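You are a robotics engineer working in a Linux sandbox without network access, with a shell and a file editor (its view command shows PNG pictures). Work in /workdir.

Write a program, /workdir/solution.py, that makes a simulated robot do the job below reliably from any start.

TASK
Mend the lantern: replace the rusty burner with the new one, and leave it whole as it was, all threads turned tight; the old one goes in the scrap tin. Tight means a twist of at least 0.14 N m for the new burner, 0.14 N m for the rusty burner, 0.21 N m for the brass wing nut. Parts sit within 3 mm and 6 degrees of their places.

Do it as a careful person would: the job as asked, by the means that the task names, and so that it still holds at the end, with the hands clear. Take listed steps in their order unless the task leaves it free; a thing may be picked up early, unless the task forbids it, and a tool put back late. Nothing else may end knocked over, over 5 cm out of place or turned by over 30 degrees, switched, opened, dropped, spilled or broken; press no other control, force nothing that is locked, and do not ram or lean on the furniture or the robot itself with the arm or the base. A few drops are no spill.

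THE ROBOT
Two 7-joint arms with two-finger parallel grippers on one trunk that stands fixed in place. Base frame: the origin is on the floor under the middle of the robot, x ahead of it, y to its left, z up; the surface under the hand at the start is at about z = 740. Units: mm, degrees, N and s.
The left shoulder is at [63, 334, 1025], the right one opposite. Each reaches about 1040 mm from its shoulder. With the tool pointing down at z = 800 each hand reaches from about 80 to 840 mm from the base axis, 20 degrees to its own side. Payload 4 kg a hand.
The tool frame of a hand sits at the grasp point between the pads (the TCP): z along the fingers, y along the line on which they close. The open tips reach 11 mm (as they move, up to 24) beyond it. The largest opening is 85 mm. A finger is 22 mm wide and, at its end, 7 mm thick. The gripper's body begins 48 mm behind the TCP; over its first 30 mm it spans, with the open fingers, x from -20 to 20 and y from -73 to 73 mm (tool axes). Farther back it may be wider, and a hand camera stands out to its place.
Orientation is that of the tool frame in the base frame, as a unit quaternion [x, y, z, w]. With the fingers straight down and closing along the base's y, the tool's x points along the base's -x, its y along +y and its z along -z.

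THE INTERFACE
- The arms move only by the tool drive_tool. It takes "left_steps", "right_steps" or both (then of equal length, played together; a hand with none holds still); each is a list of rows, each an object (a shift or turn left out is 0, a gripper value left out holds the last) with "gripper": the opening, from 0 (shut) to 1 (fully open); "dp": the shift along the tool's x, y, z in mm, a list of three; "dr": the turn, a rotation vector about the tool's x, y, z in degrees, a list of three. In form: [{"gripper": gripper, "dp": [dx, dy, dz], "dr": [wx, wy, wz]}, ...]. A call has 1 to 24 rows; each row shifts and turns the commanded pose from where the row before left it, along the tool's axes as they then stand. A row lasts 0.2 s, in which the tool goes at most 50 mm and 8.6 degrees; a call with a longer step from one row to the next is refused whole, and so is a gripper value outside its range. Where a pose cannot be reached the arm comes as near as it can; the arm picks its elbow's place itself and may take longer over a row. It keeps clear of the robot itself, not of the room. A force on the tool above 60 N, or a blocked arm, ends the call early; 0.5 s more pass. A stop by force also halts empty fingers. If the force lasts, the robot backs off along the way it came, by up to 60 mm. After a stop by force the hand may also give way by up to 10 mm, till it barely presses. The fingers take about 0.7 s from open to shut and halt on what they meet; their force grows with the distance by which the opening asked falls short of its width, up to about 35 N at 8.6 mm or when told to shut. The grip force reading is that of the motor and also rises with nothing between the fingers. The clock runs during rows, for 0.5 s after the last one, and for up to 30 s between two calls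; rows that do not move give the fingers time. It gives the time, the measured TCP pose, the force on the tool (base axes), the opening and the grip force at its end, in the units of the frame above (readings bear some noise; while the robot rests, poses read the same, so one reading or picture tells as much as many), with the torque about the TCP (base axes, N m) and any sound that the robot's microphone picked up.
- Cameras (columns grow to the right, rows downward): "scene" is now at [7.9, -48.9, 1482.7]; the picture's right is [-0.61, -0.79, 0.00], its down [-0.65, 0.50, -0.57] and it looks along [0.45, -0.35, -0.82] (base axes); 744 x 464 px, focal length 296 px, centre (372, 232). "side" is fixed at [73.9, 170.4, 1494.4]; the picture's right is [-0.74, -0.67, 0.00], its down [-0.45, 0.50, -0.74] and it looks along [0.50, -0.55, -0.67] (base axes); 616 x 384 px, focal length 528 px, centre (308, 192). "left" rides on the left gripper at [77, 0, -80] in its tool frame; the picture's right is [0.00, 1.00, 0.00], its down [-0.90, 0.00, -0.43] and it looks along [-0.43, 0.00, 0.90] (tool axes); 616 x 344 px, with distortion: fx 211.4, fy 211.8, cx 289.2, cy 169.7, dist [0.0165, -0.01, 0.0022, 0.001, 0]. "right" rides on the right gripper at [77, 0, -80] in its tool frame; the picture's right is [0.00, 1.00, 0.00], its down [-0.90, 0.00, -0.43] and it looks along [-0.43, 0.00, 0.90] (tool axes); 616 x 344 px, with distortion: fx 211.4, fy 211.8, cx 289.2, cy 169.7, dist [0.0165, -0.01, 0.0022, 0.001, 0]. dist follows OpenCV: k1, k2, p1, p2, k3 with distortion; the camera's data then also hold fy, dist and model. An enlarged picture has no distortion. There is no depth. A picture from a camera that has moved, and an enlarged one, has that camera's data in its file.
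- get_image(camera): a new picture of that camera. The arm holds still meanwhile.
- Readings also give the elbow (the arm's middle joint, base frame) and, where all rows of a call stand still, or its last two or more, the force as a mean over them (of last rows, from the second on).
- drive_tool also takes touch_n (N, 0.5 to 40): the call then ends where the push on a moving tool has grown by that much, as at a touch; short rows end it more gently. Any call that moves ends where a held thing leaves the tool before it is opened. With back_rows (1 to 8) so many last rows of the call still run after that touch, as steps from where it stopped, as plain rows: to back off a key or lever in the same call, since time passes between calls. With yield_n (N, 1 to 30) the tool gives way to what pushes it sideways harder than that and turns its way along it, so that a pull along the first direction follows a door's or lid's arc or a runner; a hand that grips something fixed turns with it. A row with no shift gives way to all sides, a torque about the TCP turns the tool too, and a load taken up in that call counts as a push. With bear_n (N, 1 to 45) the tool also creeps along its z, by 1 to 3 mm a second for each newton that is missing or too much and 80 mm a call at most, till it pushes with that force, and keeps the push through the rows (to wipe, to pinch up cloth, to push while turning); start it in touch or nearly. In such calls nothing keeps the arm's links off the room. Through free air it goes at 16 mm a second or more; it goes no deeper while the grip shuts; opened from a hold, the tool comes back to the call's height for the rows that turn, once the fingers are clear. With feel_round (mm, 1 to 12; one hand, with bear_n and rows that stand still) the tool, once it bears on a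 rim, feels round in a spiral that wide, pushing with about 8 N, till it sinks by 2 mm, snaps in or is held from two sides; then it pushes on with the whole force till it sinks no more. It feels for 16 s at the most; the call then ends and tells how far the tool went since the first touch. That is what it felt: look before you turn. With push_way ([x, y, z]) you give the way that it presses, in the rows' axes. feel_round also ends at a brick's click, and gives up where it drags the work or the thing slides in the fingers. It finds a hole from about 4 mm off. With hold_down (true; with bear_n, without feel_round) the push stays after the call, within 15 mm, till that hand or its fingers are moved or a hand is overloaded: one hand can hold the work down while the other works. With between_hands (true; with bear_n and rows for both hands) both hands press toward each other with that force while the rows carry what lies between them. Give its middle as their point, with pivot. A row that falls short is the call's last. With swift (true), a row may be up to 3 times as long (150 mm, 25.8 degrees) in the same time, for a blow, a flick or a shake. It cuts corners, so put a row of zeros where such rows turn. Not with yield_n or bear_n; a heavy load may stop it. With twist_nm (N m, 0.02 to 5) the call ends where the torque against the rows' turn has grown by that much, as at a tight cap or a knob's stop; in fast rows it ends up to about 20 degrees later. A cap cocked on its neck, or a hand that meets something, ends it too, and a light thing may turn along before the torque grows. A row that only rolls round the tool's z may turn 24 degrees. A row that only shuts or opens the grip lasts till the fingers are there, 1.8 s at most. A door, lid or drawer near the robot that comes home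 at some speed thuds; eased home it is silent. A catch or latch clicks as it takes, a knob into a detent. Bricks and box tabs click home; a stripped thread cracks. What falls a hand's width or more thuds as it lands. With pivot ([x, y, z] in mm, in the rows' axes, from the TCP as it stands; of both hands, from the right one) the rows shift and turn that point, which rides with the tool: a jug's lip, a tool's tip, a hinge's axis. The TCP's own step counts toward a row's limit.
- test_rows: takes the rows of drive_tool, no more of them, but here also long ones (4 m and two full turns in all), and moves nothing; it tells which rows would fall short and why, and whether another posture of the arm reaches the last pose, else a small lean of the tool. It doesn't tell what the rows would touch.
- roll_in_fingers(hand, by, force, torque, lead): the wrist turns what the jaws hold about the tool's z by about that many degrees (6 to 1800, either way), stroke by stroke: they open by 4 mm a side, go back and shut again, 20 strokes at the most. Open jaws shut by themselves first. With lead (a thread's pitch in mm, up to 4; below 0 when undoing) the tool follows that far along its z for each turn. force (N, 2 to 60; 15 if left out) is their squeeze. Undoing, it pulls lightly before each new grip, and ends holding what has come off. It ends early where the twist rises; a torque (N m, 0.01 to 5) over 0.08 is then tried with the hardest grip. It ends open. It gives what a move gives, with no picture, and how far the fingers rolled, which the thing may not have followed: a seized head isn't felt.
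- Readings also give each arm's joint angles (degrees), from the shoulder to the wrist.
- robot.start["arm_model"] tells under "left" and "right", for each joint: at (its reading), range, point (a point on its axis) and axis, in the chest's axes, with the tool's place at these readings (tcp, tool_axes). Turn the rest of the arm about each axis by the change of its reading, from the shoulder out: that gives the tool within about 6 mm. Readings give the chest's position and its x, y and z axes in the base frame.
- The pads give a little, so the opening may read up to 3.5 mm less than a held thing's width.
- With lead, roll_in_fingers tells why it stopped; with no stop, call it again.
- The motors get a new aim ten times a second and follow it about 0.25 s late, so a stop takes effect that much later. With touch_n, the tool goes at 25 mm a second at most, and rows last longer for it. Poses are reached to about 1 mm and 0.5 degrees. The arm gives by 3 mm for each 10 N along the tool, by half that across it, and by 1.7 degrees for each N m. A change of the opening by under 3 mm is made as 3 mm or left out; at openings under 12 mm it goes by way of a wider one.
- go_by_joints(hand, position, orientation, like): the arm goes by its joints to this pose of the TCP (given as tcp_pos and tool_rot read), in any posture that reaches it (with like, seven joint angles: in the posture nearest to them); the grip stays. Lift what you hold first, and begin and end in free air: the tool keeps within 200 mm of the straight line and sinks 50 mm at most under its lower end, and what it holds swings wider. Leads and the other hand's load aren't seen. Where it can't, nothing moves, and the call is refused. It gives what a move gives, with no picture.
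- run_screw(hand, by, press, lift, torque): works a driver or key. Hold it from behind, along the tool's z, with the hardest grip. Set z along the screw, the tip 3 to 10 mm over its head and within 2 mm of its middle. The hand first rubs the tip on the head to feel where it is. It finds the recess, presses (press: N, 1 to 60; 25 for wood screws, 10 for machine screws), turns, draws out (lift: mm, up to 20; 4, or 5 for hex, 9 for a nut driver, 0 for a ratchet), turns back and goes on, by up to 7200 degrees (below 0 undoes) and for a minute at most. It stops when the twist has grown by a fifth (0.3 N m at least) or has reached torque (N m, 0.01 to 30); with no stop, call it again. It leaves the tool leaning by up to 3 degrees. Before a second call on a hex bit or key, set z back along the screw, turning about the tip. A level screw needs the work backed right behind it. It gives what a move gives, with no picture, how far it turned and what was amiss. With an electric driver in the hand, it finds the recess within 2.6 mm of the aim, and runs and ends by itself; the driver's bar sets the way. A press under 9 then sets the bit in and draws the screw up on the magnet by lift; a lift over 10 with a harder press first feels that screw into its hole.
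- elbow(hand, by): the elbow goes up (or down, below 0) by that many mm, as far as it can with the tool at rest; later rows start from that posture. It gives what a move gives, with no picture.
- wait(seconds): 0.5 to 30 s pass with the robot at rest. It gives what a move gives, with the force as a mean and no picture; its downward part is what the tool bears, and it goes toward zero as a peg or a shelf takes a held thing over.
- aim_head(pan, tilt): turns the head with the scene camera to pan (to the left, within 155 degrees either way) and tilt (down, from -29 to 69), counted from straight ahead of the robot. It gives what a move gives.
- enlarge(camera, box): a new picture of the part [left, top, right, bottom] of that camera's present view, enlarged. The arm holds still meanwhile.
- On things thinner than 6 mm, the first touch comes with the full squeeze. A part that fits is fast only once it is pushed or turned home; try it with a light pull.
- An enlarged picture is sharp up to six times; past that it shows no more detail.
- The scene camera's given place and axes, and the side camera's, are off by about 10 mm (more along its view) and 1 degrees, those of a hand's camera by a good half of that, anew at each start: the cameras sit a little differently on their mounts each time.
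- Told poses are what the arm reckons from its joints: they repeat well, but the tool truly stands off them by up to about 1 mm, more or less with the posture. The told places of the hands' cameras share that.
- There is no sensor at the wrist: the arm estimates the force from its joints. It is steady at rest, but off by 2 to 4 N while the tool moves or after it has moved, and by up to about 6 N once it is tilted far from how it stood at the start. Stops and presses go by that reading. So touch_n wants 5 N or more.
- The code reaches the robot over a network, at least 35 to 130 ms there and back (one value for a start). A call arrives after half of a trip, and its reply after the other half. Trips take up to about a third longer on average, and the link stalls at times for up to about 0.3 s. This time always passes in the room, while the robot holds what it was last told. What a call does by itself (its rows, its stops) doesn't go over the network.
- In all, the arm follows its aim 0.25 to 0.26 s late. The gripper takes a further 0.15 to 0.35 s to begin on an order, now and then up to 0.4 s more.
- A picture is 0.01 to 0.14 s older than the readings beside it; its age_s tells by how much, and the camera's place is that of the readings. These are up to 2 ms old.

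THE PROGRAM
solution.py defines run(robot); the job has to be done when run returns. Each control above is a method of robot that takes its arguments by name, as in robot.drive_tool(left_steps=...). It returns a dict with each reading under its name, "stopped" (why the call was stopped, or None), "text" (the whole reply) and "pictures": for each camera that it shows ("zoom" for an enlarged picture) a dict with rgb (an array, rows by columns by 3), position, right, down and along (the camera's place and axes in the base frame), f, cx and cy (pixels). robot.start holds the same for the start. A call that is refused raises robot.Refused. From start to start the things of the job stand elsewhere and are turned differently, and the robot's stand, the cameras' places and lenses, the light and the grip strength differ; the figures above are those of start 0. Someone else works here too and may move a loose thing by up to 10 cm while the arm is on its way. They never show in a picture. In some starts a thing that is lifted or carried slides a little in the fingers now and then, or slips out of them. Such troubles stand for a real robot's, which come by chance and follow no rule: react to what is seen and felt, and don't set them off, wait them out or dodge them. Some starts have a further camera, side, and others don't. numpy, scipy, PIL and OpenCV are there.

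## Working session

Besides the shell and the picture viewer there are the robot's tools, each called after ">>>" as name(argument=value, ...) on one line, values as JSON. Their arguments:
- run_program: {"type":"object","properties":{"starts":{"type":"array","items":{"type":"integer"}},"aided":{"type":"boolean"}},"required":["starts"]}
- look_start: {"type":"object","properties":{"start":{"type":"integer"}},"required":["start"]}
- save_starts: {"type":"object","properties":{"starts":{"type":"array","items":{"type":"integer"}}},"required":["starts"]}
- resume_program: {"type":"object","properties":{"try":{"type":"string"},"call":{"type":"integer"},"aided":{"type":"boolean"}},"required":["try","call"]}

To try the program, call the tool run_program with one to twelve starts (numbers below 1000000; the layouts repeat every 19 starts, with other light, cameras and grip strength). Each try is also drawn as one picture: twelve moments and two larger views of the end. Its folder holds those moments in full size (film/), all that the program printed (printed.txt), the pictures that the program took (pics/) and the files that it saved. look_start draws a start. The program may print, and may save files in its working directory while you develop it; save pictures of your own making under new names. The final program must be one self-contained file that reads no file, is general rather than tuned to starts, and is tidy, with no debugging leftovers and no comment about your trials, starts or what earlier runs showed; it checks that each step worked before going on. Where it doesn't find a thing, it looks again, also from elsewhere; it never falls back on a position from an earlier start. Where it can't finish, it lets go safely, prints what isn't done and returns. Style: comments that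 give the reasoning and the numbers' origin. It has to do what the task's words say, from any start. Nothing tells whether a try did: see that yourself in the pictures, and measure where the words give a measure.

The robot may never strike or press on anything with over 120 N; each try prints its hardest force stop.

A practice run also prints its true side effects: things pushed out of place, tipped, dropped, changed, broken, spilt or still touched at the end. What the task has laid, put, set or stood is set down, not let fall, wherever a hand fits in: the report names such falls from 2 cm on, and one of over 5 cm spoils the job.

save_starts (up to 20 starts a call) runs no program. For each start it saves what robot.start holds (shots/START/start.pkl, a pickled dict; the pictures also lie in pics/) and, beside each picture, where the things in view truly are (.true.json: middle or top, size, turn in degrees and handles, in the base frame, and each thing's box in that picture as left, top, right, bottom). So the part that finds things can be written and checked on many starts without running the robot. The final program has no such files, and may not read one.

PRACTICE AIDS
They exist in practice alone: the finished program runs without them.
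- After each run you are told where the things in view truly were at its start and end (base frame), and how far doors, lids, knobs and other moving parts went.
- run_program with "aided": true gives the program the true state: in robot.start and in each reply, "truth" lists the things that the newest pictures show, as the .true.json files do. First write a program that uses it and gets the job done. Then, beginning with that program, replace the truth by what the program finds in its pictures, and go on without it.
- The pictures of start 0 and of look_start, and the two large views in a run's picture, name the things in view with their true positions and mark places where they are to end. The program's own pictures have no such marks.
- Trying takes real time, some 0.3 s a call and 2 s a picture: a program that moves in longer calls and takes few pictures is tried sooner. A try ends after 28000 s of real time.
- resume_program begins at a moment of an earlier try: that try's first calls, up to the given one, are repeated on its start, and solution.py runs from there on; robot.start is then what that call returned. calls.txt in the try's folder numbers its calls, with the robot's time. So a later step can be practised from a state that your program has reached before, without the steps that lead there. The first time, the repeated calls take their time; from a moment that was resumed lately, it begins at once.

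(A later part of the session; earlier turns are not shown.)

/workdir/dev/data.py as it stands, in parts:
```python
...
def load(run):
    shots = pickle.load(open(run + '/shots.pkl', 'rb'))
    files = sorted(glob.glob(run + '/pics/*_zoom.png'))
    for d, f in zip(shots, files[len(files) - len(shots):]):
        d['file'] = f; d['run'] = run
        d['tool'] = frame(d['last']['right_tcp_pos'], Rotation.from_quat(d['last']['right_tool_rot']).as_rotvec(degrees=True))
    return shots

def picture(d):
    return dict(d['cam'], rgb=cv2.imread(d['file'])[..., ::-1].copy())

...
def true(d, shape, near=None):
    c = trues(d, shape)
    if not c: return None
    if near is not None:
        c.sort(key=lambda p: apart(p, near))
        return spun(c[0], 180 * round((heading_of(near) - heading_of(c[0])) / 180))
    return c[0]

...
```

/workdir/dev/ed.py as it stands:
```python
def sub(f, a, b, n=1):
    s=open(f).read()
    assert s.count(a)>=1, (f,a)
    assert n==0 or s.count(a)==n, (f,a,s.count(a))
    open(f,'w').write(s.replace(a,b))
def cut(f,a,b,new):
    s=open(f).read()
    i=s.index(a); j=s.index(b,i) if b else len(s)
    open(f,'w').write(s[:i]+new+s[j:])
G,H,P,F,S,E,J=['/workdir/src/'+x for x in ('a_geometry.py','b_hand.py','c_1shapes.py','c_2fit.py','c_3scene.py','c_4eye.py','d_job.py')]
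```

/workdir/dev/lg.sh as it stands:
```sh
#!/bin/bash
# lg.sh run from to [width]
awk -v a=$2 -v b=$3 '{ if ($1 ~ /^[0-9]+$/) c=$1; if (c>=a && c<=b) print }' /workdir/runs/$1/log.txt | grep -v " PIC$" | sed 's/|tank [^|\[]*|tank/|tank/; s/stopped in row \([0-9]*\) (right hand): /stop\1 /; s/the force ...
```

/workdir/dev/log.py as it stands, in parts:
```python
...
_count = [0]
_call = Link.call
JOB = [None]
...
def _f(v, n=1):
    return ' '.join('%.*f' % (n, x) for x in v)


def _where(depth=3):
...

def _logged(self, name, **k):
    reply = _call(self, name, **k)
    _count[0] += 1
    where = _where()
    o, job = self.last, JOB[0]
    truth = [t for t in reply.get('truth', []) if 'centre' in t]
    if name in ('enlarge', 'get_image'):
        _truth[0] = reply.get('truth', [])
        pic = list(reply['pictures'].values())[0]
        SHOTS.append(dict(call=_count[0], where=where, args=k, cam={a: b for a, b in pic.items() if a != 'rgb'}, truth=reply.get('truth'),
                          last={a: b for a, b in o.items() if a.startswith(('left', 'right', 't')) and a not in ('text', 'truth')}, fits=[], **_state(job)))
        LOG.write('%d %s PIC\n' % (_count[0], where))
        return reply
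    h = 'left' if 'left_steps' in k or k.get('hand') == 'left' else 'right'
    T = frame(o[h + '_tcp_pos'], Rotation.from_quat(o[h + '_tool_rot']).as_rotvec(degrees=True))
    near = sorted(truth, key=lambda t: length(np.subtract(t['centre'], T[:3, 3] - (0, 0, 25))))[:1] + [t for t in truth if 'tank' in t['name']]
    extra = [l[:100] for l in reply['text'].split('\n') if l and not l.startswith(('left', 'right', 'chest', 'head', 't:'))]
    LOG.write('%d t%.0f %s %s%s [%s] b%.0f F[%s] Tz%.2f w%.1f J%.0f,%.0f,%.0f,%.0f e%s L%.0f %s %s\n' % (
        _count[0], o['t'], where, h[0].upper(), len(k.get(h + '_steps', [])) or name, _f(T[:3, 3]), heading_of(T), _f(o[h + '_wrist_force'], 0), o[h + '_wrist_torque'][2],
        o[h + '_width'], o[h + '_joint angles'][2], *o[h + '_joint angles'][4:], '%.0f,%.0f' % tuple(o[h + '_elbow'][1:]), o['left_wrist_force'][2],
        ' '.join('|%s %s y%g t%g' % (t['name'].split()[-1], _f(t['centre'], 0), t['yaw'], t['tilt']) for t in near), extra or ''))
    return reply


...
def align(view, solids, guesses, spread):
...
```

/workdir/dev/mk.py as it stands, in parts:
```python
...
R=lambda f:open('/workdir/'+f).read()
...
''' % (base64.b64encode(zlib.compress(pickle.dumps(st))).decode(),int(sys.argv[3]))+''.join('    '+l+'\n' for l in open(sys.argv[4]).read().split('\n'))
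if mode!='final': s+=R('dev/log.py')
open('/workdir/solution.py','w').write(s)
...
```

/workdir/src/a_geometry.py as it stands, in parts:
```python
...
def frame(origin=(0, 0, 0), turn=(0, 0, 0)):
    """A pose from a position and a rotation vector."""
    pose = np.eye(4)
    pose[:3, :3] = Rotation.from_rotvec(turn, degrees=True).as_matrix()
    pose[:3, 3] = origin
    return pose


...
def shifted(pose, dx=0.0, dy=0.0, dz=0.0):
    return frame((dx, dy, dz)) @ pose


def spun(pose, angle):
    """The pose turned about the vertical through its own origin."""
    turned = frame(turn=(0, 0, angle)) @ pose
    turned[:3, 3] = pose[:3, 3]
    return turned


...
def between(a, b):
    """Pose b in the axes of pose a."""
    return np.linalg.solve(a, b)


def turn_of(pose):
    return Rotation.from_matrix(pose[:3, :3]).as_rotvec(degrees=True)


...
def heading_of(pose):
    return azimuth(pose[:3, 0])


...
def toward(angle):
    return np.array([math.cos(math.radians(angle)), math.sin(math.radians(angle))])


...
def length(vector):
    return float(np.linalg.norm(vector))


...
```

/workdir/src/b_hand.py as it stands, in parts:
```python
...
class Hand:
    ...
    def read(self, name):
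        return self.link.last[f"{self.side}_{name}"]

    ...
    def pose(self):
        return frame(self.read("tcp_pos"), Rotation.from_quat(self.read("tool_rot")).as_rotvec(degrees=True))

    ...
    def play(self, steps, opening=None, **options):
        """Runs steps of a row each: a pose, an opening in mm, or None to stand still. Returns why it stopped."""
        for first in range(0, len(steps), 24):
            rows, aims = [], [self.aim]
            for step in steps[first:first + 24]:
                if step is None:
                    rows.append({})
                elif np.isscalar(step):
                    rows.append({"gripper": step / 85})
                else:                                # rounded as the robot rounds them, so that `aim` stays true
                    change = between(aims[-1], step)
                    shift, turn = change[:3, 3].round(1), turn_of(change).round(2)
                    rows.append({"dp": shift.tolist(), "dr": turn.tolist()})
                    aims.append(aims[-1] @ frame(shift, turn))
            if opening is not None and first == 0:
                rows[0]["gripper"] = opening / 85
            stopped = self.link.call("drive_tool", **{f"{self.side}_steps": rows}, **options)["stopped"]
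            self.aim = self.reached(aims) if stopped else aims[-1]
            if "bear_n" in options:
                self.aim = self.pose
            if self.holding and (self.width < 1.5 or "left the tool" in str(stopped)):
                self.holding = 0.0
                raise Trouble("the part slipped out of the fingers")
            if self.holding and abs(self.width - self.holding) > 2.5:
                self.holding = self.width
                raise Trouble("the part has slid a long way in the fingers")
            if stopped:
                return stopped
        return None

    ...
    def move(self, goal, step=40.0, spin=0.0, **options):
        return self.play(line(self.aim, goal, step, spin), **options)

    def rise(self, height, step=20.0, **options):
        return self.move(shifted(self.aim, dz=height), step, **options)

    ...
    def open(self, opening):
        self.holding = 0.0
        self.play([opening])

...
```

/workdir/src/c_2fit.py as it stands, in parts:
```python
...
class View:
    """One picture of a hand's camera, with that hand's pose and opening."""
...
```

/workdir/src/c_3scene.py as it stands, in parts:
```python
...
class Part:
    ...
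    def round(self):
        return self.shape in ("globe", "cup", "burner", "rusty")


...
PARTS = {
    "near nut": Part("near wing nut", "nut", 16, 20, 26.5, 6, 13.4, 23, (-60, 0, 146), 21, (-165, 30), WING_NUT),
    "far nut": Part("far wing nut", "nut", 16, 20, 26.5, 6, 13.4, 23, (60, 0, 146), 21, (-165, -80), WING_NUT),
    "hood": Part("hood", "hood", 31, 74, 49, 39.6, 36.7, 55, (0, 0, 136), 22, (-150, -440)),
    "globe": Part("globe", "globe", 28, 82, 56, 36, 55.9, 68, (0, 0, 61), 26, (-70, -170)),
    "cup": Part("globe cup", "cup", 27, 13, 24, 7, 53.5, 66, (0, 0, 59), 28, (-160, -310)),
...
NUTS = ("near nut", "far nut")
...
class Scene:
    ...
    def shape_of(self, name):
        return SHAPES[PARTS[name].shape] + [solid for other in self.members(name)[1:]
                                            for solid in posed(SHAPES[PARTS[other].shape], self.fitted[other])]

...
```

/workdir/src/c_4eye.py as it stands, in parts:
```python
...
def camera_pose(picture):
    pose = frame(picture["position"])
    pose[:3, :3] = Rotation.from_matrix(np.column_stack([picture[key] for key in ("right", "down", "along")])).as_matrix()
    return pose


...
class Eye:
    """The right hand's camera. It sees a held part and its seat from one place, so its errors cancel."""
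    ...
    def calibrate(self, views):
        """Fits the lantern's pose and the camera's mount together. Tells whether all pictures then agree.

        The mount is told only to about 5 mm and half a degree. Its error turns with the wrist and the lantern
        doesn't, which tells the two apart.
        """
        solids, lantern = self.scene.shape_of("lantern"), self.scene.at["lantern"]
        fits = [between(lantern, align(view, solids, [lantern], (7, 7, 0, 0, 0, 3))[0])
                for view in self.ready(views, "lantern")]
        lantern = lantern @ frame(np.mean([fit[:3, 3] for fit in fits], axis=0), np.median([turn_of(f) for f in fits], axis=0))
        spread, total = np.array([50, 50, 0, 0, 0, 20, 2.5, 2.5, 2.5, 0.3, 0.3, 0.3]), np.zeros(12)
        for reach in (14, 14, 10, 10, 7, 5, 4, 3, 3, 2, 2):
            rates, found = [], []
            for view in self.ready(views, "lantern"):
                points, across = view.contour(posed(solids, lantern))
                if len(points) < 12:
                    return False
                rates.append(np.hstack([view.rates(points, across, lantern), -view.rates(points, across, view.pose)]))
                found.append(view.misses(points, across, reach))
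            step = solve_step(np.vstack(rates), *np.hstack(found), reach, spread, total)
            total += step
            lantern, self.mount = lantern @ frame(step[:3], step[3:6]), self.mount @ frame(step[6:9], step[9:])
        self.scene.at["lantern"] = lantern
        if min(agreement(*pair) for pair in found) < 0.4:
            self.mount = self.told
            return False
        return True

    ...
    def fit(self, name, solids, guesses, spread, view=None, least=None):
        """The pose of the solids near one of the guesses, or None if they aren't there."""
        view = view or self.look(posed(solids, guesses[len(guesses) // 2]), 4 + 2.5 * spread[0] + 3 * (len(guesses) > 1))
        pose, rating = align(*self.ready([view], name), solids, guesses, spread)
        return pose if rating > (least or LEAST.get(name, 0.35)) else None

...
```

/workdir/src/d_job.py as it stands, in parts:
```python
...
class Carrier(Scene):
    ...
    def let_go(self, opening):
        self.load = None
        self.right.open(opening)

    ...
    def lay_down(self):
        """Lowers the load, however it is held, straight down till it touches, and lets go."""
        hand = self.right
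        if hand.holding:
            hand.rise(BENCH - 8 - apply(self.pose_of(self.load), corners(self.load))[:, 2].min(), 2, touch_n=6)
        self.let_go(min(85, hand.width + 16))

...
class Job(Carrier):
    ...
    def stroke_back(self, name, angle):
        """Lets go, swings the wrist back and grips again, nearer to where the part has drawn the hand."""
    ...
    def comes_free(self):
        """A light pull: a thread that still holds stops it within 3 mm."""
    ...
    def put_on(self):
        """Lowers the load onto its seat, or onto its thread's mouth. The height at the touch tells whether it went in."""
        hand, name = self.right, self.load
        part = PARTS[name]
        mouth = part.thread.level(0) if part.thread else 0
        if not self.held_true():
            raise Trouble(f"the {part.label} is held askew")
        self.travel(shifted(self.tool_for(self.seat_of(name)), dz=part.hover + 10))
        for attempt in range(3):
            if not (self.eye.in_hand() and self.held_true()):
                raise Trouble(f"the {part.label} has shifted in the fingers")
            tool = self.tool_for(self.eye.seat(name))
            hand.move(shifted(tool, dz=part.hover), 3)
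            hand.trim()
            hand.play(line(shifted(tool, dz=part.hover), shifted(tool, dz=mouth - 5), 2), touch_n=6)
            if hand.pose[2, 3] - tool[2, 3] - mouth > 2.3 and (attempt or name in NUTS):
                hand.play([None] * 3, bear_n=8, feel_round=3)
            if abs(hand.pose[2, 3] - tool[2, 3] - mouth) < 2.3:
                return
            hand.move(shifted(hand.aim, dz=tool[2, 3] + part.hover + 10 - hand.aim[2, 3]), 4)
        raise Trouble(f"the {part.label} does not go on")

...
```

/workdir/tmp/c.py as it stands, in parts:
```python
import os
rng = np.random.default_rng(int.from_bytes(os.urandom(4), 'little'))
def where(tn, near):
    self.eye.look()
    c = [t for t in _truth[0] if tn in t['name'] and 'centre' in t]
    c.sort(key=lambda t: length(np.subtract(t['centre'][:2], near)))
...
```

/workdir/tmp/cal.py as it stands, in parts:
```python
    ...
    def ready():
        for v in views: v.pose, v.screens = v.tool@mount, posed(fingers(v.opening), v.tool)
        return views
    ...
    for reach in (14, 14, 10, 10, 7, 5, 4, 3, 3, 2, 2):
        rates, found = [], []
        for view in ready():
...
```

View /workdir/tmp/a.png

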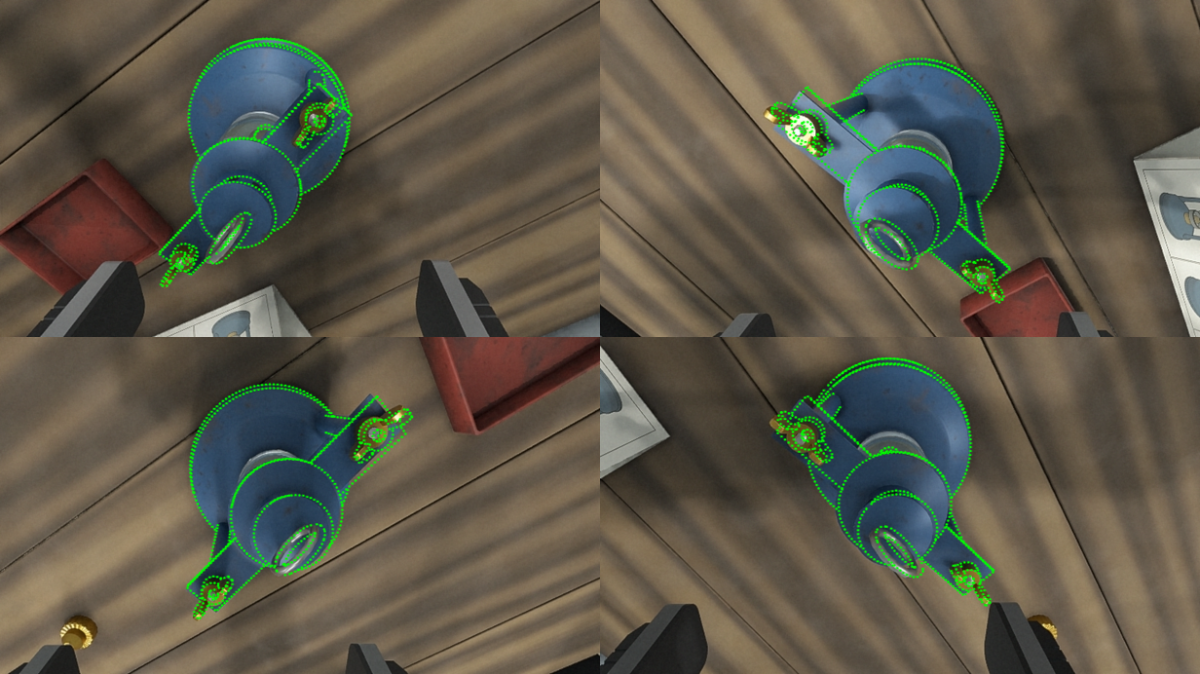

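```bash
cd /workdir && cat > tmp/e.py <<'EOF'
exec(open('/workdir/dev/ed.py').read())
cut(E,'''        solids, lantern = self.scene.shape_of("lantern"), self.scene.at["lantern"]
        fits = [between''','''            rates, found = [], []''','''        solids, lantern = self.scene.shape_of("lantern"), self.scene.at["lantern"]
        for leeway in (12, 7):            # each picture alone sees the lantern shifted by the mount's error
            fits = [between(lantern, align(view, solids, [lantern], (leeway, leeway, 0, 0, 0, 2))[0])
                    for view in self.ready(views, "lantern")]
            shifts = [lantern[:3, :3] @ fit[:3, 3] @ view.pose[:3, :3] for fit, view in zip(fits, views)]
            lantern = lantern @ frame(np.mean([fit[:3, 3] for fit in fits], axis=0), np.mean([turn_of(f) for f in fits], axis=0))
            self.mount = self.mount @ frame(-np.mean(shifts, axis=0) * (1, 1, 1))
        spread, total = np.array([50, 50, 0, 0, 0, 20, 4, 4, 4, 0.4, 0.4, 0.4]), np.zeros(12)
        total[6:9] = between(self.told, self.mount)[:3, 3]
        for reach in (10, 8, 8, 6, 6, 4, 4, 3, 3, 2, 2, 2):
''')
EOF
python tmp/e.py; cat > tmp/cal2.py <<'EOF'
import sys, types, time
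exec(open('/workdir/dev/data.py').read())
from multiprocessing import Pool
def job(a):
    run,seed=a
    ds=[d for d in load(run) if 'calibrate_on' in d['where']][:4]
    told0=ds[0]['more']['eye.told']
    views=[]
    for d in ds:
        tool=camera_pose(d['cam'])@np.linalg.inv(told0); tool[:3,3]=d['tool'][:3,3]
        views.append(View(picture(d),tool,d['last']['right_width']))
    class Sc(Scene):
        def __init__(s): s.at={}; s.fitted={name: frame(PARTS[name].seat) for name in (*NUTS, "hood", "globe", "cup", "rusty")}; s.load=None
        def solids(s,but): return []
    def cal(told, start):
        eye=Eye.__new__(Eye); eye.scene=Sc(); eye.told=eye.mount=told; eye.scene.at['lantern']=start
        t=time.time(); ok=eye.calibrate(views); 
        return ok, eye.mount, eye.scene.at['lantern'], time.time()-t
    T=true(ds[0],'lantern',ds[0]['at']['lantern'])
    ok,m0,l0,t=cal(told0, ds[0]['at']['lantern'])
    d=between(told0,m0)
    out='%s %d [%s | %s] lant %s h%.1f t%.1f :'%(run[5:],ok,d[:3,3].round(1),turn_of(d).round(2),(l0-T)[:2,3].round(1),heading_of(l0)-heading_of(T),t)
    rng=np.random.default_rng(seed)
    for k in range(4):
        e=np.r_[rng.normal(0,(6,6,9)),rng.normal(0,0.55,3)]
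        told=m0@frame(e[:3],e[3:])
        ok,m,l,t=cal(told, spun(shifted(l0,*(13*toward(rng.uniform(0,360)))),rng.normal(0,1)))
        d=between(m0,m)
        out+=' %.1f/%.2f'%(length(d[:3,3]),length(turn_of(d))) if ok else ' FAIL%s'%e.round(1)
    return out
if __name__=='__main__':
    runs=sorted(glob.glob('runs/04[18]_*'))
    with Pool(os.cpu_count()) as p:
        for o in p.imap(job,[(r,i) for i,r in enumerate(runs)]): print(o)
EOF
nproc; OMP_NUM_THREADS=1 OPENBLAS_NUM_THREADS=1 python tmp/cal2.py
```

```text
2
041_start14 1 [[-2.1 -3.7 -7.5] | [-0.13 -0.18  0.4 ]] lant [-0.   0.1] h0.3 t2.4 : 0.2/0.11 0.4/0.12 0.2/0.15 0.3/0.10
041_start15 1 [[-1.6  5.5 -0.1] | [ 0.15 -0.21 -0.28]] lant [-0.4 -0.4] h-0.6 t2.4 : 0.1/0.03 0.2/0.04 0.0/0.06 0.2/0.08
041_start16 1 [[-7.3  0.1  0.7] | [-0.65  0.15  0.51]] lant [-0.1  0.7] h-0.0 t2.2 : 0.5/0.16 0.1/0.04 0.2/0.08 0.2/0.07
041_start18 1 [[1.6 0.9 4.6] | [-0.38 -0.09 -0.58]] lant [-0.1  0.6] h0.2 t2.3 : 0.2/0.07 0.1/0.11 0.1/0.04 0.2/0.01
041_start22 1 [[-6.3  4.3 -9.9] | [ 0.3  -0.22  0.33]] lant [0.4 0.3] h0.1 t2.1 : 0.3/0.13 0.3/0.08 0.1/0.03 0.3/0.17
041_start23 1 [[-0.  -2.5 -2. ] | [ 0.05  0.03 -0.35]] lant [-0.  -0.7] h0.5 t2.1 : 0.3/0.14 0.3/0.17 0.1/0.04 0.1/0.04
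041_start24 1 [[-1.8 -2.4  6.3] | [0.57 0.56 0.41]] lant [0.8 0.2] h-0.2 t2.2 : 0.2/0.11 0.1/0.08 0.3/0.08 0.3/0.07
041_start25 1 [[-1.3  1.3 -0.9] | [-0.18 -0.41 -0.22]] lant [ 0.1 -0. ] h0.4 t2.2 : 0.1/0.11 0.0/0.11 0.3/0.07 0.2/0.04
041_start26 1 [[ 3.1 -4.8 -1.9] | [0.55 0.22 0.12]] lant [0.4 0.1] h-0.6 t2.2 : 0.3/0.10 0.2/0.15 0.1/0.04 0.5/0.27
041_start29 1 [[ -1.9   5.  -12.4] | [ 0.15 -0.24 -0.14]] lant [0.6 0.4] h0.4 t2.3 : 0.4/0.18 0.4/0.31 0.2/0.05 0.4/0.22
041_start30 1 [[-1.4  6.9 -2.3] | [ 0.09 -0.25 -0.65]] lant [-0.1 -0.7] h0.2 t2.3 : 0.1/0.08 0.1/0.07 0.1/0.14 0.2/0.08
041_start31 1 [[-2.   3.9  2.7] | [ 0.31  0.29 -0.28]] lant [0.3 0.5] h-0.5 t2.4 : 0.2/0.11 0.2/0.09 0.2/0.15 0.1/0.04
048_start22 1 [[ -6.    4.4 -10. ] | [ 0.27 -0.3   0.48]] lant [0.3 0. ] h-0.0 t2.0 : 0.5/0.16 0.6/0.22 0.2/0.05 0.4/0.15
048_start32 1 [[0.7 3.  2.1] | [-0.29  0.42  0.  ]] lant [-0.   0.5] h-0.4 t2.1 : 0.3/0.08 0.1/0.05 0.4/0.14 0.3/0.11
048_start33 1 [[-3.6 -7.  -3.7] | [ 0.29  0.59 -1.16]] lant [-0.3  0.8] h0.5 t2.3 : 0.7/0.17 0.2/0.05 0.9/0.38 0.7/0.40
048_start34 1 [[ -2.3   3.7 -10.1] | [-0.34 -0.37 -0.2 ]] lant [-0.5  0.6] h-0.8 t2.3 : 0.2/0.05 0.0/0.02 0.1/0.11 0.2/0.22
048_start35 1 [[ 6.6 -0.6  0.1] | [-0.48  0.21  0.12]] lant [-0.4 -0. ] h-0.0 t2.3 : 0.3/0.11 0.2/0.06 0.4/0.20 0.2/0.14
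048_start36 1 [[-0.7 -2.2 -4.6] | [ 0.49 -0.13 -0.16]] lant [-1.1 -0.3] h0.3 t2.3 : 0.6/0.16 0.7/0.28 0.1/0.04 0.2/0.09
048_start37 1 [[-1.4 -4.2  1. ] | [-0.07  0.41  0.15]] lant [-0.6 -1.6] h0.2 t2.3 : 0.3/0.07 0.2/0.05 0.0/0.01 0.1/0.06
048_start38 1 [[ 2.3  4.1 -1.1] | [0.22 0.14 0.47]] lant [-0.2  0.2] h0.5 t2.2 : 0.2/0.08 0.1/0.03 0.2/0.15 0.2/0.09
048_start39 1 [[  5.7   3.9 -17.2] | [ 0.16  0.29 -0.3 ]] lant [-0.1  0.4] h-0.2 t2.4 : 0.3/0.12 0.2/0.13 0.3/0.13 0.3/0.18
048_start40 1 [[10.4  0.1  0.7] | [-0.17  0.48  0.18]] lant [-0.1  0.3] h-0.2 t2.3 : 0.1/0.05 0.1/0.04 0.1/0.03 0.2/0.06
048_start41 1 [[ 3.4  8.8 -3.4] | [-0.68  0.55  0.01]] lant [ 0.  -0.2] h0.5 t2.3 : 0.5/0.23 0.2/0.06 0.3/0.18 0.1/0.07
048_start42 1 [[ 2.2  4.6 -5.6] | [0.11 0.13 0.17]] lant [0.3 0. ] h0.5 t2.0 : 0.2/0.20 0.2/0.19 0.0/0.01 0.2/0.28
```

```bash
cd /workdir && cat > tmp/e.py <<'EOF'
exec(open('/workdir/dev/ed.py').read())
sub(E,' * (1, 1, 1))',')')
sub(E,'4, 4, 4, 0.4, 0.4, 0.4]','4, 4, 4, 0.3, 0.3, 0.3]')
sub(H,'rows.append({"gripper": step / 85})','rows.append({"gripper": min(step / 85, 1)})')
sub(H,'rows[0]["gripper"] = opening / 85','rows[0]["gripper"] = min(opening / 85, 1)')
sub(J,'self.let_go(min(85, hand.width + 16))','self.let_go(hand.width + 16)')
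sub(J,'''                return
            hand.move(shifted(hand.aim, dz=tool[2, 3] + part.hover + 10''','''                return
            hand.rise(2)                  # takes the push off
            if part.thread and not self.comes_free():         # it had slid in the fingers, and its thread has caught
                self.engaged[name] = 0.0
                self.stroke_back(name, 0)
                return
            hand.move(shifted(hand.aim, dz=tool[2, 3] + part.hover + 10''')
EOF
python tmp/e.py; dev/lg.sh 048_start37 31 40 200;  echo; dev/lg.sh 048_start37 375 410 200; echo; dev/lg.sh 048_start35 264 272 200
```

```text
31 t58 pick_up/close_on R9 [651.2 -48.0 768.2] b-15 F[0 -1 0] Tz-0.01 w50.4 J-5,5,64,-43 e-186,1216 L-0 |burner 652 -47 759 y108 t0 |tank 651 -242 820 y-102 t0 
32 t60 pick_up/close_on/shut R1 [651.1 -48.0 768.1] b-15 F[1 -1 0] Tz-0.02 w34.1 J-5,5,64,-43 e-186,1216 L-0 |burner 651 -47 759 y108 t0 |tank 651 -242 820 y-102 t0 
33 t61 pick_up R4 [651.7 -48.0 784.4] b-15 F[0 -0 -2] Tz-0.14 w34.1 J-5,5,66,-43 e-188,1223 L0 |burner 652 -47 775 y108 t0 |tank 651 -242 820 y-102 t0 
34 t65 park/set_down/travel R18 [379.4 -339.9 784.6] b-15 F[3 -1 0] Tz-0.17 w21.2 J-8,12,21,-25 e-365,1388 L-0 |burner 381 -339 759 y102 t1 |tank 651 -242 820 y-102 t0 ['stop18 the held thing left the
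   # TROUBLE park/set_down/travel: ('the part slipped out of the fingers',)
35 t67 recover/let_go/open R1 [379.4 -339.9 784.6] b-15 F[2 -1 -1] Tz-0.17 w42.0 J-8,12,21,-25 e-365,1388 L-0 |burner 381 -339 759 y102 t0 |tank 651 -242 820 y-102 t0 
36 t68 recover/clear_of R4 [378.6 -339.5 826.4] b-15 F[-0 -2 -0] Tz-0.29 w42.0 J-11,9,29,-23 e-365,1410 L-0 |burner 381 -339 759 y102 t0 |tank 651 -242 820 y-102 t0 
37 t70 search/find/rise_to R5 [378.8 -339.8 940.5] b-15 F[1 2 -1] Tz-0.17 w42.0 J-14,3,53,-16 e-352,1439 L-0 |burner 381 -339 759 y102 t0 |tank 651 -242 820 y-102 t0 
38 t71 search/find/travel R1 [378.9 -339.8 940.5] b-15 F[1 1 -1] Tz-0.17 w85.2 J-14,3,53,-16 e-352,1439 L-1 |burner 381 -339 759 y102 t0 |tank 651 -242 820 y-102 t0 
40 t73 search/find/travel R3 [384.6 -342.0 830.7] b-15 F[3 -2 -0] Tz-0.15 w85.2 J-11,8,31,-21 e-367,1410 L-1 |burner 381 -339 759 y102 t0 |tank 651 -242 820 y-102 t0 

375 t736 pick_up/close_on R1 [370.5 -109.3 793.6] b-46 F[2 -1 -0] Tz0.04 w31.2 J-6,7,30,-87 e-217,1376 L31 |nut 370 -109 750 y-46 t0 |tank 543 -145 820 y-16 t0 
376 t738 pick_up/close_on R6 [369.8 -109.7 766.5] b-46 F[2 0 0] Tz0.01 w31.2 J-5,7,25,-88 e-202,1361 L30 |nut 370 -109 750 y-46 t0 |tank 543 -145 820 y-16 t0 
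377 t740 pick_up/close_on/shut R1 [370.1 -110.2 766.1] b-46 F[2 -1 1] Tz0.04 w14.0 J-5,7,25,-87 e-202,1361 L31 |nut 370 -109 750 y-46 t0 |tank 543 -145 820 y-16 t0 
378 t741 pick_up R4 [369.3 -110.0 782.6] b-46 F[2 -1 -1] Tz-0.39 w14.0 J-5,7,28,-87 e-210,1371 L30 |nut 369 -109 766 y-46 t0 |tank 543 -145 820 y-16 t0 
379 t744 refit/put_on/travel R24 [414.4 -117.5 846.8] b25 F[1 -2 -0] Tz-0.18 w0.0 J-28,21,44,-26 e-292,1380 L30 |nut 405 -115 750 y-22 t0 |tank 543 -145 820 y-16 t0 ['stop10 the held thing left the to
   # TROUBLE refit/put_on/travel: ('the part slipped out of the fingers',)
380 t745 recover/let_go/open R1 [414.2 -117.7 846.9] b24 F[1 -2 -1] Tz-0.19 w22.8 J-28,21,44,-27 e-292,1381 L30 |nut 405 -115 750 y-22 t0 |tank 543 -145 820 y-16 t0 
381 t746 recover/clear_of R3 [414.7 -117.3 873.9] b24 F[1 -1 -1] Tz0.06 w22.8 J-29,19,48,-25 e-300,1391 L30 |nut 405 -115 750 y-22 t0 |tank 543 -145 820 y-16 t0 
382 t747 search/find/rise_to R3 [413.9 -116.8 940.9] b24 F[2 -0 -1] Tz-0.31 w22.8 J-32,15,59,-21 e-313,1410 L30 |hood 543 -145 913 y-16 t0 |tank 543 -145 820 y-16 t0 
383 t748 search/find/travel R1 [414.7 -117.4 939.8] b24 F[2 0 -0] Tz-0.10 w85.2 J-32,15,59,-21 e-313,1410 L30 |hood 543 -145 913 y-16 t0 |tank 543 -145 820 y-16 t0 
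385 t754 search/find/travel R21 [402.7 -113.7 815.0] b180 F[0 -1 -0] Tz-0.25 w85.2 J-57,63,48,86 e-350,1328 L30 |nut 405 -115 750 y-22 t0 |tank 543 -145 820 y-16 t0 
   # fit find/at_rest near nut r0.59 at [404.9 -116.2 740.0] d[-1.1 -2.2 -0.0 | -0.0 0.0 -21.4] err -0.1 -1.2 h0.6 (t0 z740)
   # fit find/at_rest near nut r0.24 at [397.8 -115.3 740.0] d[8.2 1.3 -0.0 | 0.0 0.0 130.4] err -7.2 -0.3 h-27.6 (t0 z740)
   # fit find/at_rest near nut r0.24 at [406.1 -115.5 740.0] d[-0.1 1.5 0.0 | -0.0 0.0 -80.2] err 1.1 -0.5 h-58.2 (t0 z740)
   # fit find/at_rest near nut r0.26 at [402.6 -113.0 740.0] d[3.4 -1.0 -0.0 | -0.0 0.0 -8.9] err -2.4 2.0 h13.1 (t0 z740)
   # fit find/at_rest near nut r0.25 at [410.0 -116.7 740.0] d[-4.0 2.7 0.0 | -0.0 -0.0 9.4] err 5.0 -1.7 h31.4 (t0 z740)
387 t763 go_over/lift_elbow Relbow [402.4 -114.1 814.9] b180 F[2 -2 -0] Tz0.00 w85.2 J-22,35,30,112 e-263,1383 L32 |nut 405 -115 750 y-22 t0 |tank 543 -145 820 y-16 t0 
388 t768 go_over/travel R24 [472.5 -127.5 939.7] b16 F[1 -2 0] Tz-0.04 w23.1 J5,-3,63,-8 e-241,1399 L32 |hood 543 -145 913 y-16 t0 |tank 543 -145 820 y-16 t0 
389 t770 go_over/travel R4 [485.3 -130.2 939.5] b-16 F[1 -1 -0] Tz-0.15 w23.1 J12,-7,62,-35 e-227,1397 L32 |hood 543 -145 913 y-16 t0 |tank 543 -145 820 y-16 t0 
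   # fit measure_lantern/on_bench lantern r0.58 at [543.3 -146.1 740.0] d[-0.2 -0.4 -0.0 | 0.0 0.0 -0.0] err 0.3 -1.1 h0.3 (t0 z740)
391 t771 pick_up/lift_elbow Relbow [485.5 -129.8 939.6] b-16 F[1 -1 -1] Tz-0.12 w23.1 J12,-6,62,-35 e-227,1397 L32 |hood 543 -145 913 y-16 t0 |tank 543 -145 820 y-16 t0 
392 t776 pick_up/travel R24 [401.4 -114.7 903.9] b158 F[4 0 0] Tz-0.01 w31.2 J-26,24,48,101 e-287,1414 L32 |nut 405 -115 750 y-22 t0 |tank 543 -145 820 y-16 t0 
393 t778 pick_up/travel R3 [401.1 -114.9 794.2] b159 F[1 -1 1] Tz-0.09 w31.2 J-16,34,29,89 e-233,1372 L31 |nut 405 -115 750 y-22 t0 |tank 543 -145 820 y-16 t0 
   # fit confirm/on_bench near nut r0.56 at [405.0 -116.0 740.0] d[0.0 0.2 -0.0 | -0.0 0.0 -0.7] err 0.0 -1.0 h-0.1 (t0 z740)
395 t780 pick_up/close_on R1 [403.5 -115.0 795.0] b158 F[0 -1 -2] Tz-0.14 w31.2 J-16,34,29,89 e-233,1372 L32 |nut 405 -115 750 y-22 t0 |tank 543 -145 820 y-16 t0 
396 t782 pick_up/close_on R6 [402.6 -115.4 766.9] b157 F[1 -2 2] Tz-0.01 w31.2 J-12,37,24,86 e-213,1357 L32 |nut 405 -115 750 y-22 t0 |tank 543 -145 820 y-16 t0 
397 t783 pick_up/close_on/shut R1 [402.2 -115.2 767.3] b157 F[2 -2 2] Tz-0.01 w14.0 J-12,37,24,86 e-213,1357 L32 |nut 405 -115 750 y-22 t1 |tank 543 -145 820 y-16 t0 
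398 t785 pick_up R4 [402.9 -115.5 783.6] b157 F[1 0 -1] Tz-0.08 w14.0 J-15,36,27,87 e-225,1366 L32 |nut 406 -116 766 y-22 t1 |tank 543 -145 820 y-16 t0 
   # TROUBLE refit/put_on: ('the near wing nut is held askew',)
399 t790 park/set_down/travel R24 [375.6 -112.6 843.6] b-21 F[3 -0 -0] Tz-0.10 w14.0 J21,-22,48,-30 e-184,1386 L32 |nut 373 -111 826 y159 t1 |tank 543 -145 820 y-16 t0 
400 t791 park/set_down/travel R3 [373.0 -112.5 823.3] b-40 F[2 -2 -1] Tz-0.07 w14.0 J23,-29,43,-42 e-175,1381 L32 |nut 371 -110 806 y140 t1 |tank 543 -145 820 y-16 t0 
401 t792 park/set_down/travel R2 [372.6 -112.3 782.9] b-45 F[2 1 -0] Tz-0.01 w14.0 J20,-35,36,-41 e-163,1362 L32 |nut 370 -110 765 y135 t1 |tank 543 -145 820 y-16 t0 
   # fit set_down/in_hand near nut r0.60 at [370.6 -110.1 761.6] d[-0.0 0.8 6.0 | -0.0 -0.0 0.5] err 0.6 -0.1 h0.4 (t1 z756)
403 t794 put_down/park/set_down R4 [371.4 -112.7 773.4] b-46 F[3 1 1] Tz0.02 w14.0 J20,-36,34,-40 e-160,1357 L32 |nut 369 -110 756 y134 t1 |tank 543 -145 820 y-16 t0 
404 t796 put_down/park/set_down R7 [372.1 -112.2 767.1] b-46 F[1 0 -1] Tz-0.09 w14.0 J19,-37,33,-40 e-159,1353 L32 |nut 370 -109 750 y135 t1 |tank 543 -145 820 y-16 t0 ['stop6 touch
405 t797 set_down/let_go/open R1 [371.7 -112.1 767.4] b-46 F[2 -1 -1] Tz-0.12 w26.8 J19,-37,33,-40 e-159,1354 L32 |nut 369 -109 750 y135 t0 |tank 543 -145 820 y-16 t0 
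406 t798 put_down/park/set_down R2 [371.8 -112.1 794.5] b-46 F[2 -0 -0] Tz-0.23 w26.8 J22,-34,37,-43 e-166,1369 L32 |nut 369 -109 750 y135 t0 |tank 543 -145 820 y-16 t0 
   # fit confirm/on_bench near nut r0.63 at [369.6 -110.0 740.0] d[-0.4 -0.4 -0.0 | -0.0 -0.0 -0.2] err 0.6 -1.0 h-0.3 (t0 z740)
408 t801 recover/let_go/open R1 [371.5 -112.2 794.1] b-46 F[2 -0 -0] Tz-0.24 w26.8 J22,-34,37,-43 e-166,1369 L32 |nut 369 -109 750 y135 t0 |tank 543 -145 820 y-16 t0 
409 t802 recover/clear_of R3 [371.8 -112.4 821.0] b-46 F[3 -0 -1] Tz-0.07 w26.8 J24,-31,41,-46 e-175,1382 L32 |nut 369 -109 750 y135 t0 |tank 543 -145 820 y-16 t0 
410 t804 go_over/lift_elbow Relbow [371.9 -112.1 821.0] b-46 F[2 -1 -0] Tz-0.22 w26.8 J9,-20,38,-57 e-213,1387 L32 |nut 369 -109 750 y135 t0 |tank 543 -145 820 y-16 t0 

   # fit confirm/on_bench new r0.55 at [296.8 -302.5 740.0] d[-0.3 0.4 -0.0 | -0.0 0.0 0.0] err -0.2 0.5 h-88.0 (t0 z740)
265 t553 pick_up/close_on R1 [299.7 -303.3 810.7] b-15 F[-1 0 -1] Tz0.16 w49.9 J-2,-4,29,-14 e-333,1410 L31 |burner 297 -303 759 y-92 t0 |tank 541 -143 820 y164 t0 
266 t555 pick_up/close_on R9 [299.1 -303.3 768.3] b-15 F[-1 1 0] Tz0.15 w49.9 J-3,-4,19,-14 e-333,1383 L32 |burner 297 -303 759 y-92 t0 |tank 541 -143 820 y164 t0 
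267 t557 pick_up/close_on/shut R1 [299.1 -303.4 768.7] b-15 F[-1 1 -0] Tz0.12 w33.1 J-3,-4,19,-14 e-333,1383 L32 |burner 297 -303 759 y-92 t0 |tank 541 -143 820 y164 t0 
268 t558 pick_up R4 [299.0 -303.6 784.3] b-15 F[-1 1 -1] Tz-0.13 w33.1 J-2,-4,22,-14 e-333,1394 L32 |burner 297 -303 775 y-92 t0 |tank 541 -143 820 y164 t0 
   # TROUBLE refit/put_on: ('the new burner is held askew',)
269 t559 park/set_down/travel R3 [362.7 -340.5 783.8] b-15 F[-1 1 -1] Tz0.09 w33.1 J-1,-2,30,-9 e-355,1380 L32 |burner 360 -340 774 y-92 t0 |tank 541 -143 820 y164 t0 
   # fit set_down/in_hand new r0.54 at [360.0 -339.5 765.1] d[-0.4 0.9 6.0 | -0.0 -0.0 0.0] err -0.0 0.5 h77.3 (t0 z755)
271 t561 put_down/park/set_down R4 [362.9 -340.8 774.1] b-15 F[-0 0 -0] Tz0.06 w33.1 J-1,-2,29,-9 e-356,1374 L32 |burner 361 -340 765 y-92 t0 |tank 541 -143 820 y164 t0 
272 t563 put_down/park/set_down R8 [362.1 -340.6 768.3] b-15 F[-0 1 -1] Tz0.08 w33.1 J-1,-2,27,-9 e-356,1371 L32 |burner 360 -340 759 y-92 t0 |tank 541 -143 820 y164 t0 ['stop6 touch
```

```bash
cd /workdir && cat > tmp/e.py <<'EOF'
exec(open('/workdir/dev/ed.py').read())
L='/workdir/dev/log.py'
sub(L,'''def _logged(self, name, **k):
    reply = _call(self, name, **k)
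''','''_rng = [None]


def _drop(self, name, k):
    """Practice only: lets the load fall at a random row."""
    job = JOB[0]
    rows = k.get('right_steps')
    if not (INJECT and job and rows and job.load and job.right.holding) or any('gripper' in r for r in rows) or 'bear_n' in k:
        return None
    if _rng[0] is None:
        _rng[0] = np.random.default_rng(int(self.robot.start['pictures']['right']['rgb'].sum()) + SEED)
    hits = np.flatnonzero(_rng[0].random(len(rows)) < INJECT * WEIGHT.get(PARTS[job.load].shape, 1))
    if not len(hits) or 'turn_over' in _where(9):
        return None
    i = int(hits[0])
    rows = copy.deepcopy(rows[:i + 3])
    rows[i]['gripper'] = min(1, (job.right.width + 9) / 85)
    _call(self, name, **dict(k, right_steps=rows))
    reply = _call(self, name, right_steps=[{'gripper': 0.0}])
    _count[0] += 1
    reply['stopped'] = 'the held thing left the tool'
    print('DROP', _count[0] + 1, job.load, _where(4), _f(reply['right_tcp_pos'], 0))
    return reply


def _logged(self, name, **k):
    reply = _drop(self, name, k) or _call(self, name, **k)
''')
sub('/workdir/dev/mk.py',"if mode!='final': s+=R('dev/log.py')","import os\nif mode!='final': s+='\\n\\nINJECT, SEED, WEIGHT = %s, %s, %s\\n'%(os.environ.get('INJ',0),os.environ.get('SEED',0),os.environ.get('W','{}'))+R('dev/log.py')")
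EOF
python tmp/e.py; INJ=0.005 python dev/mk.py real; tail -n 135 solution.py | head -8
```

```text
import pickle, traceback, sys
LOG = open('log.txt', 'w')
SHOTS = []
_count = [0]
_call = Link.call
JOB = [None]
```

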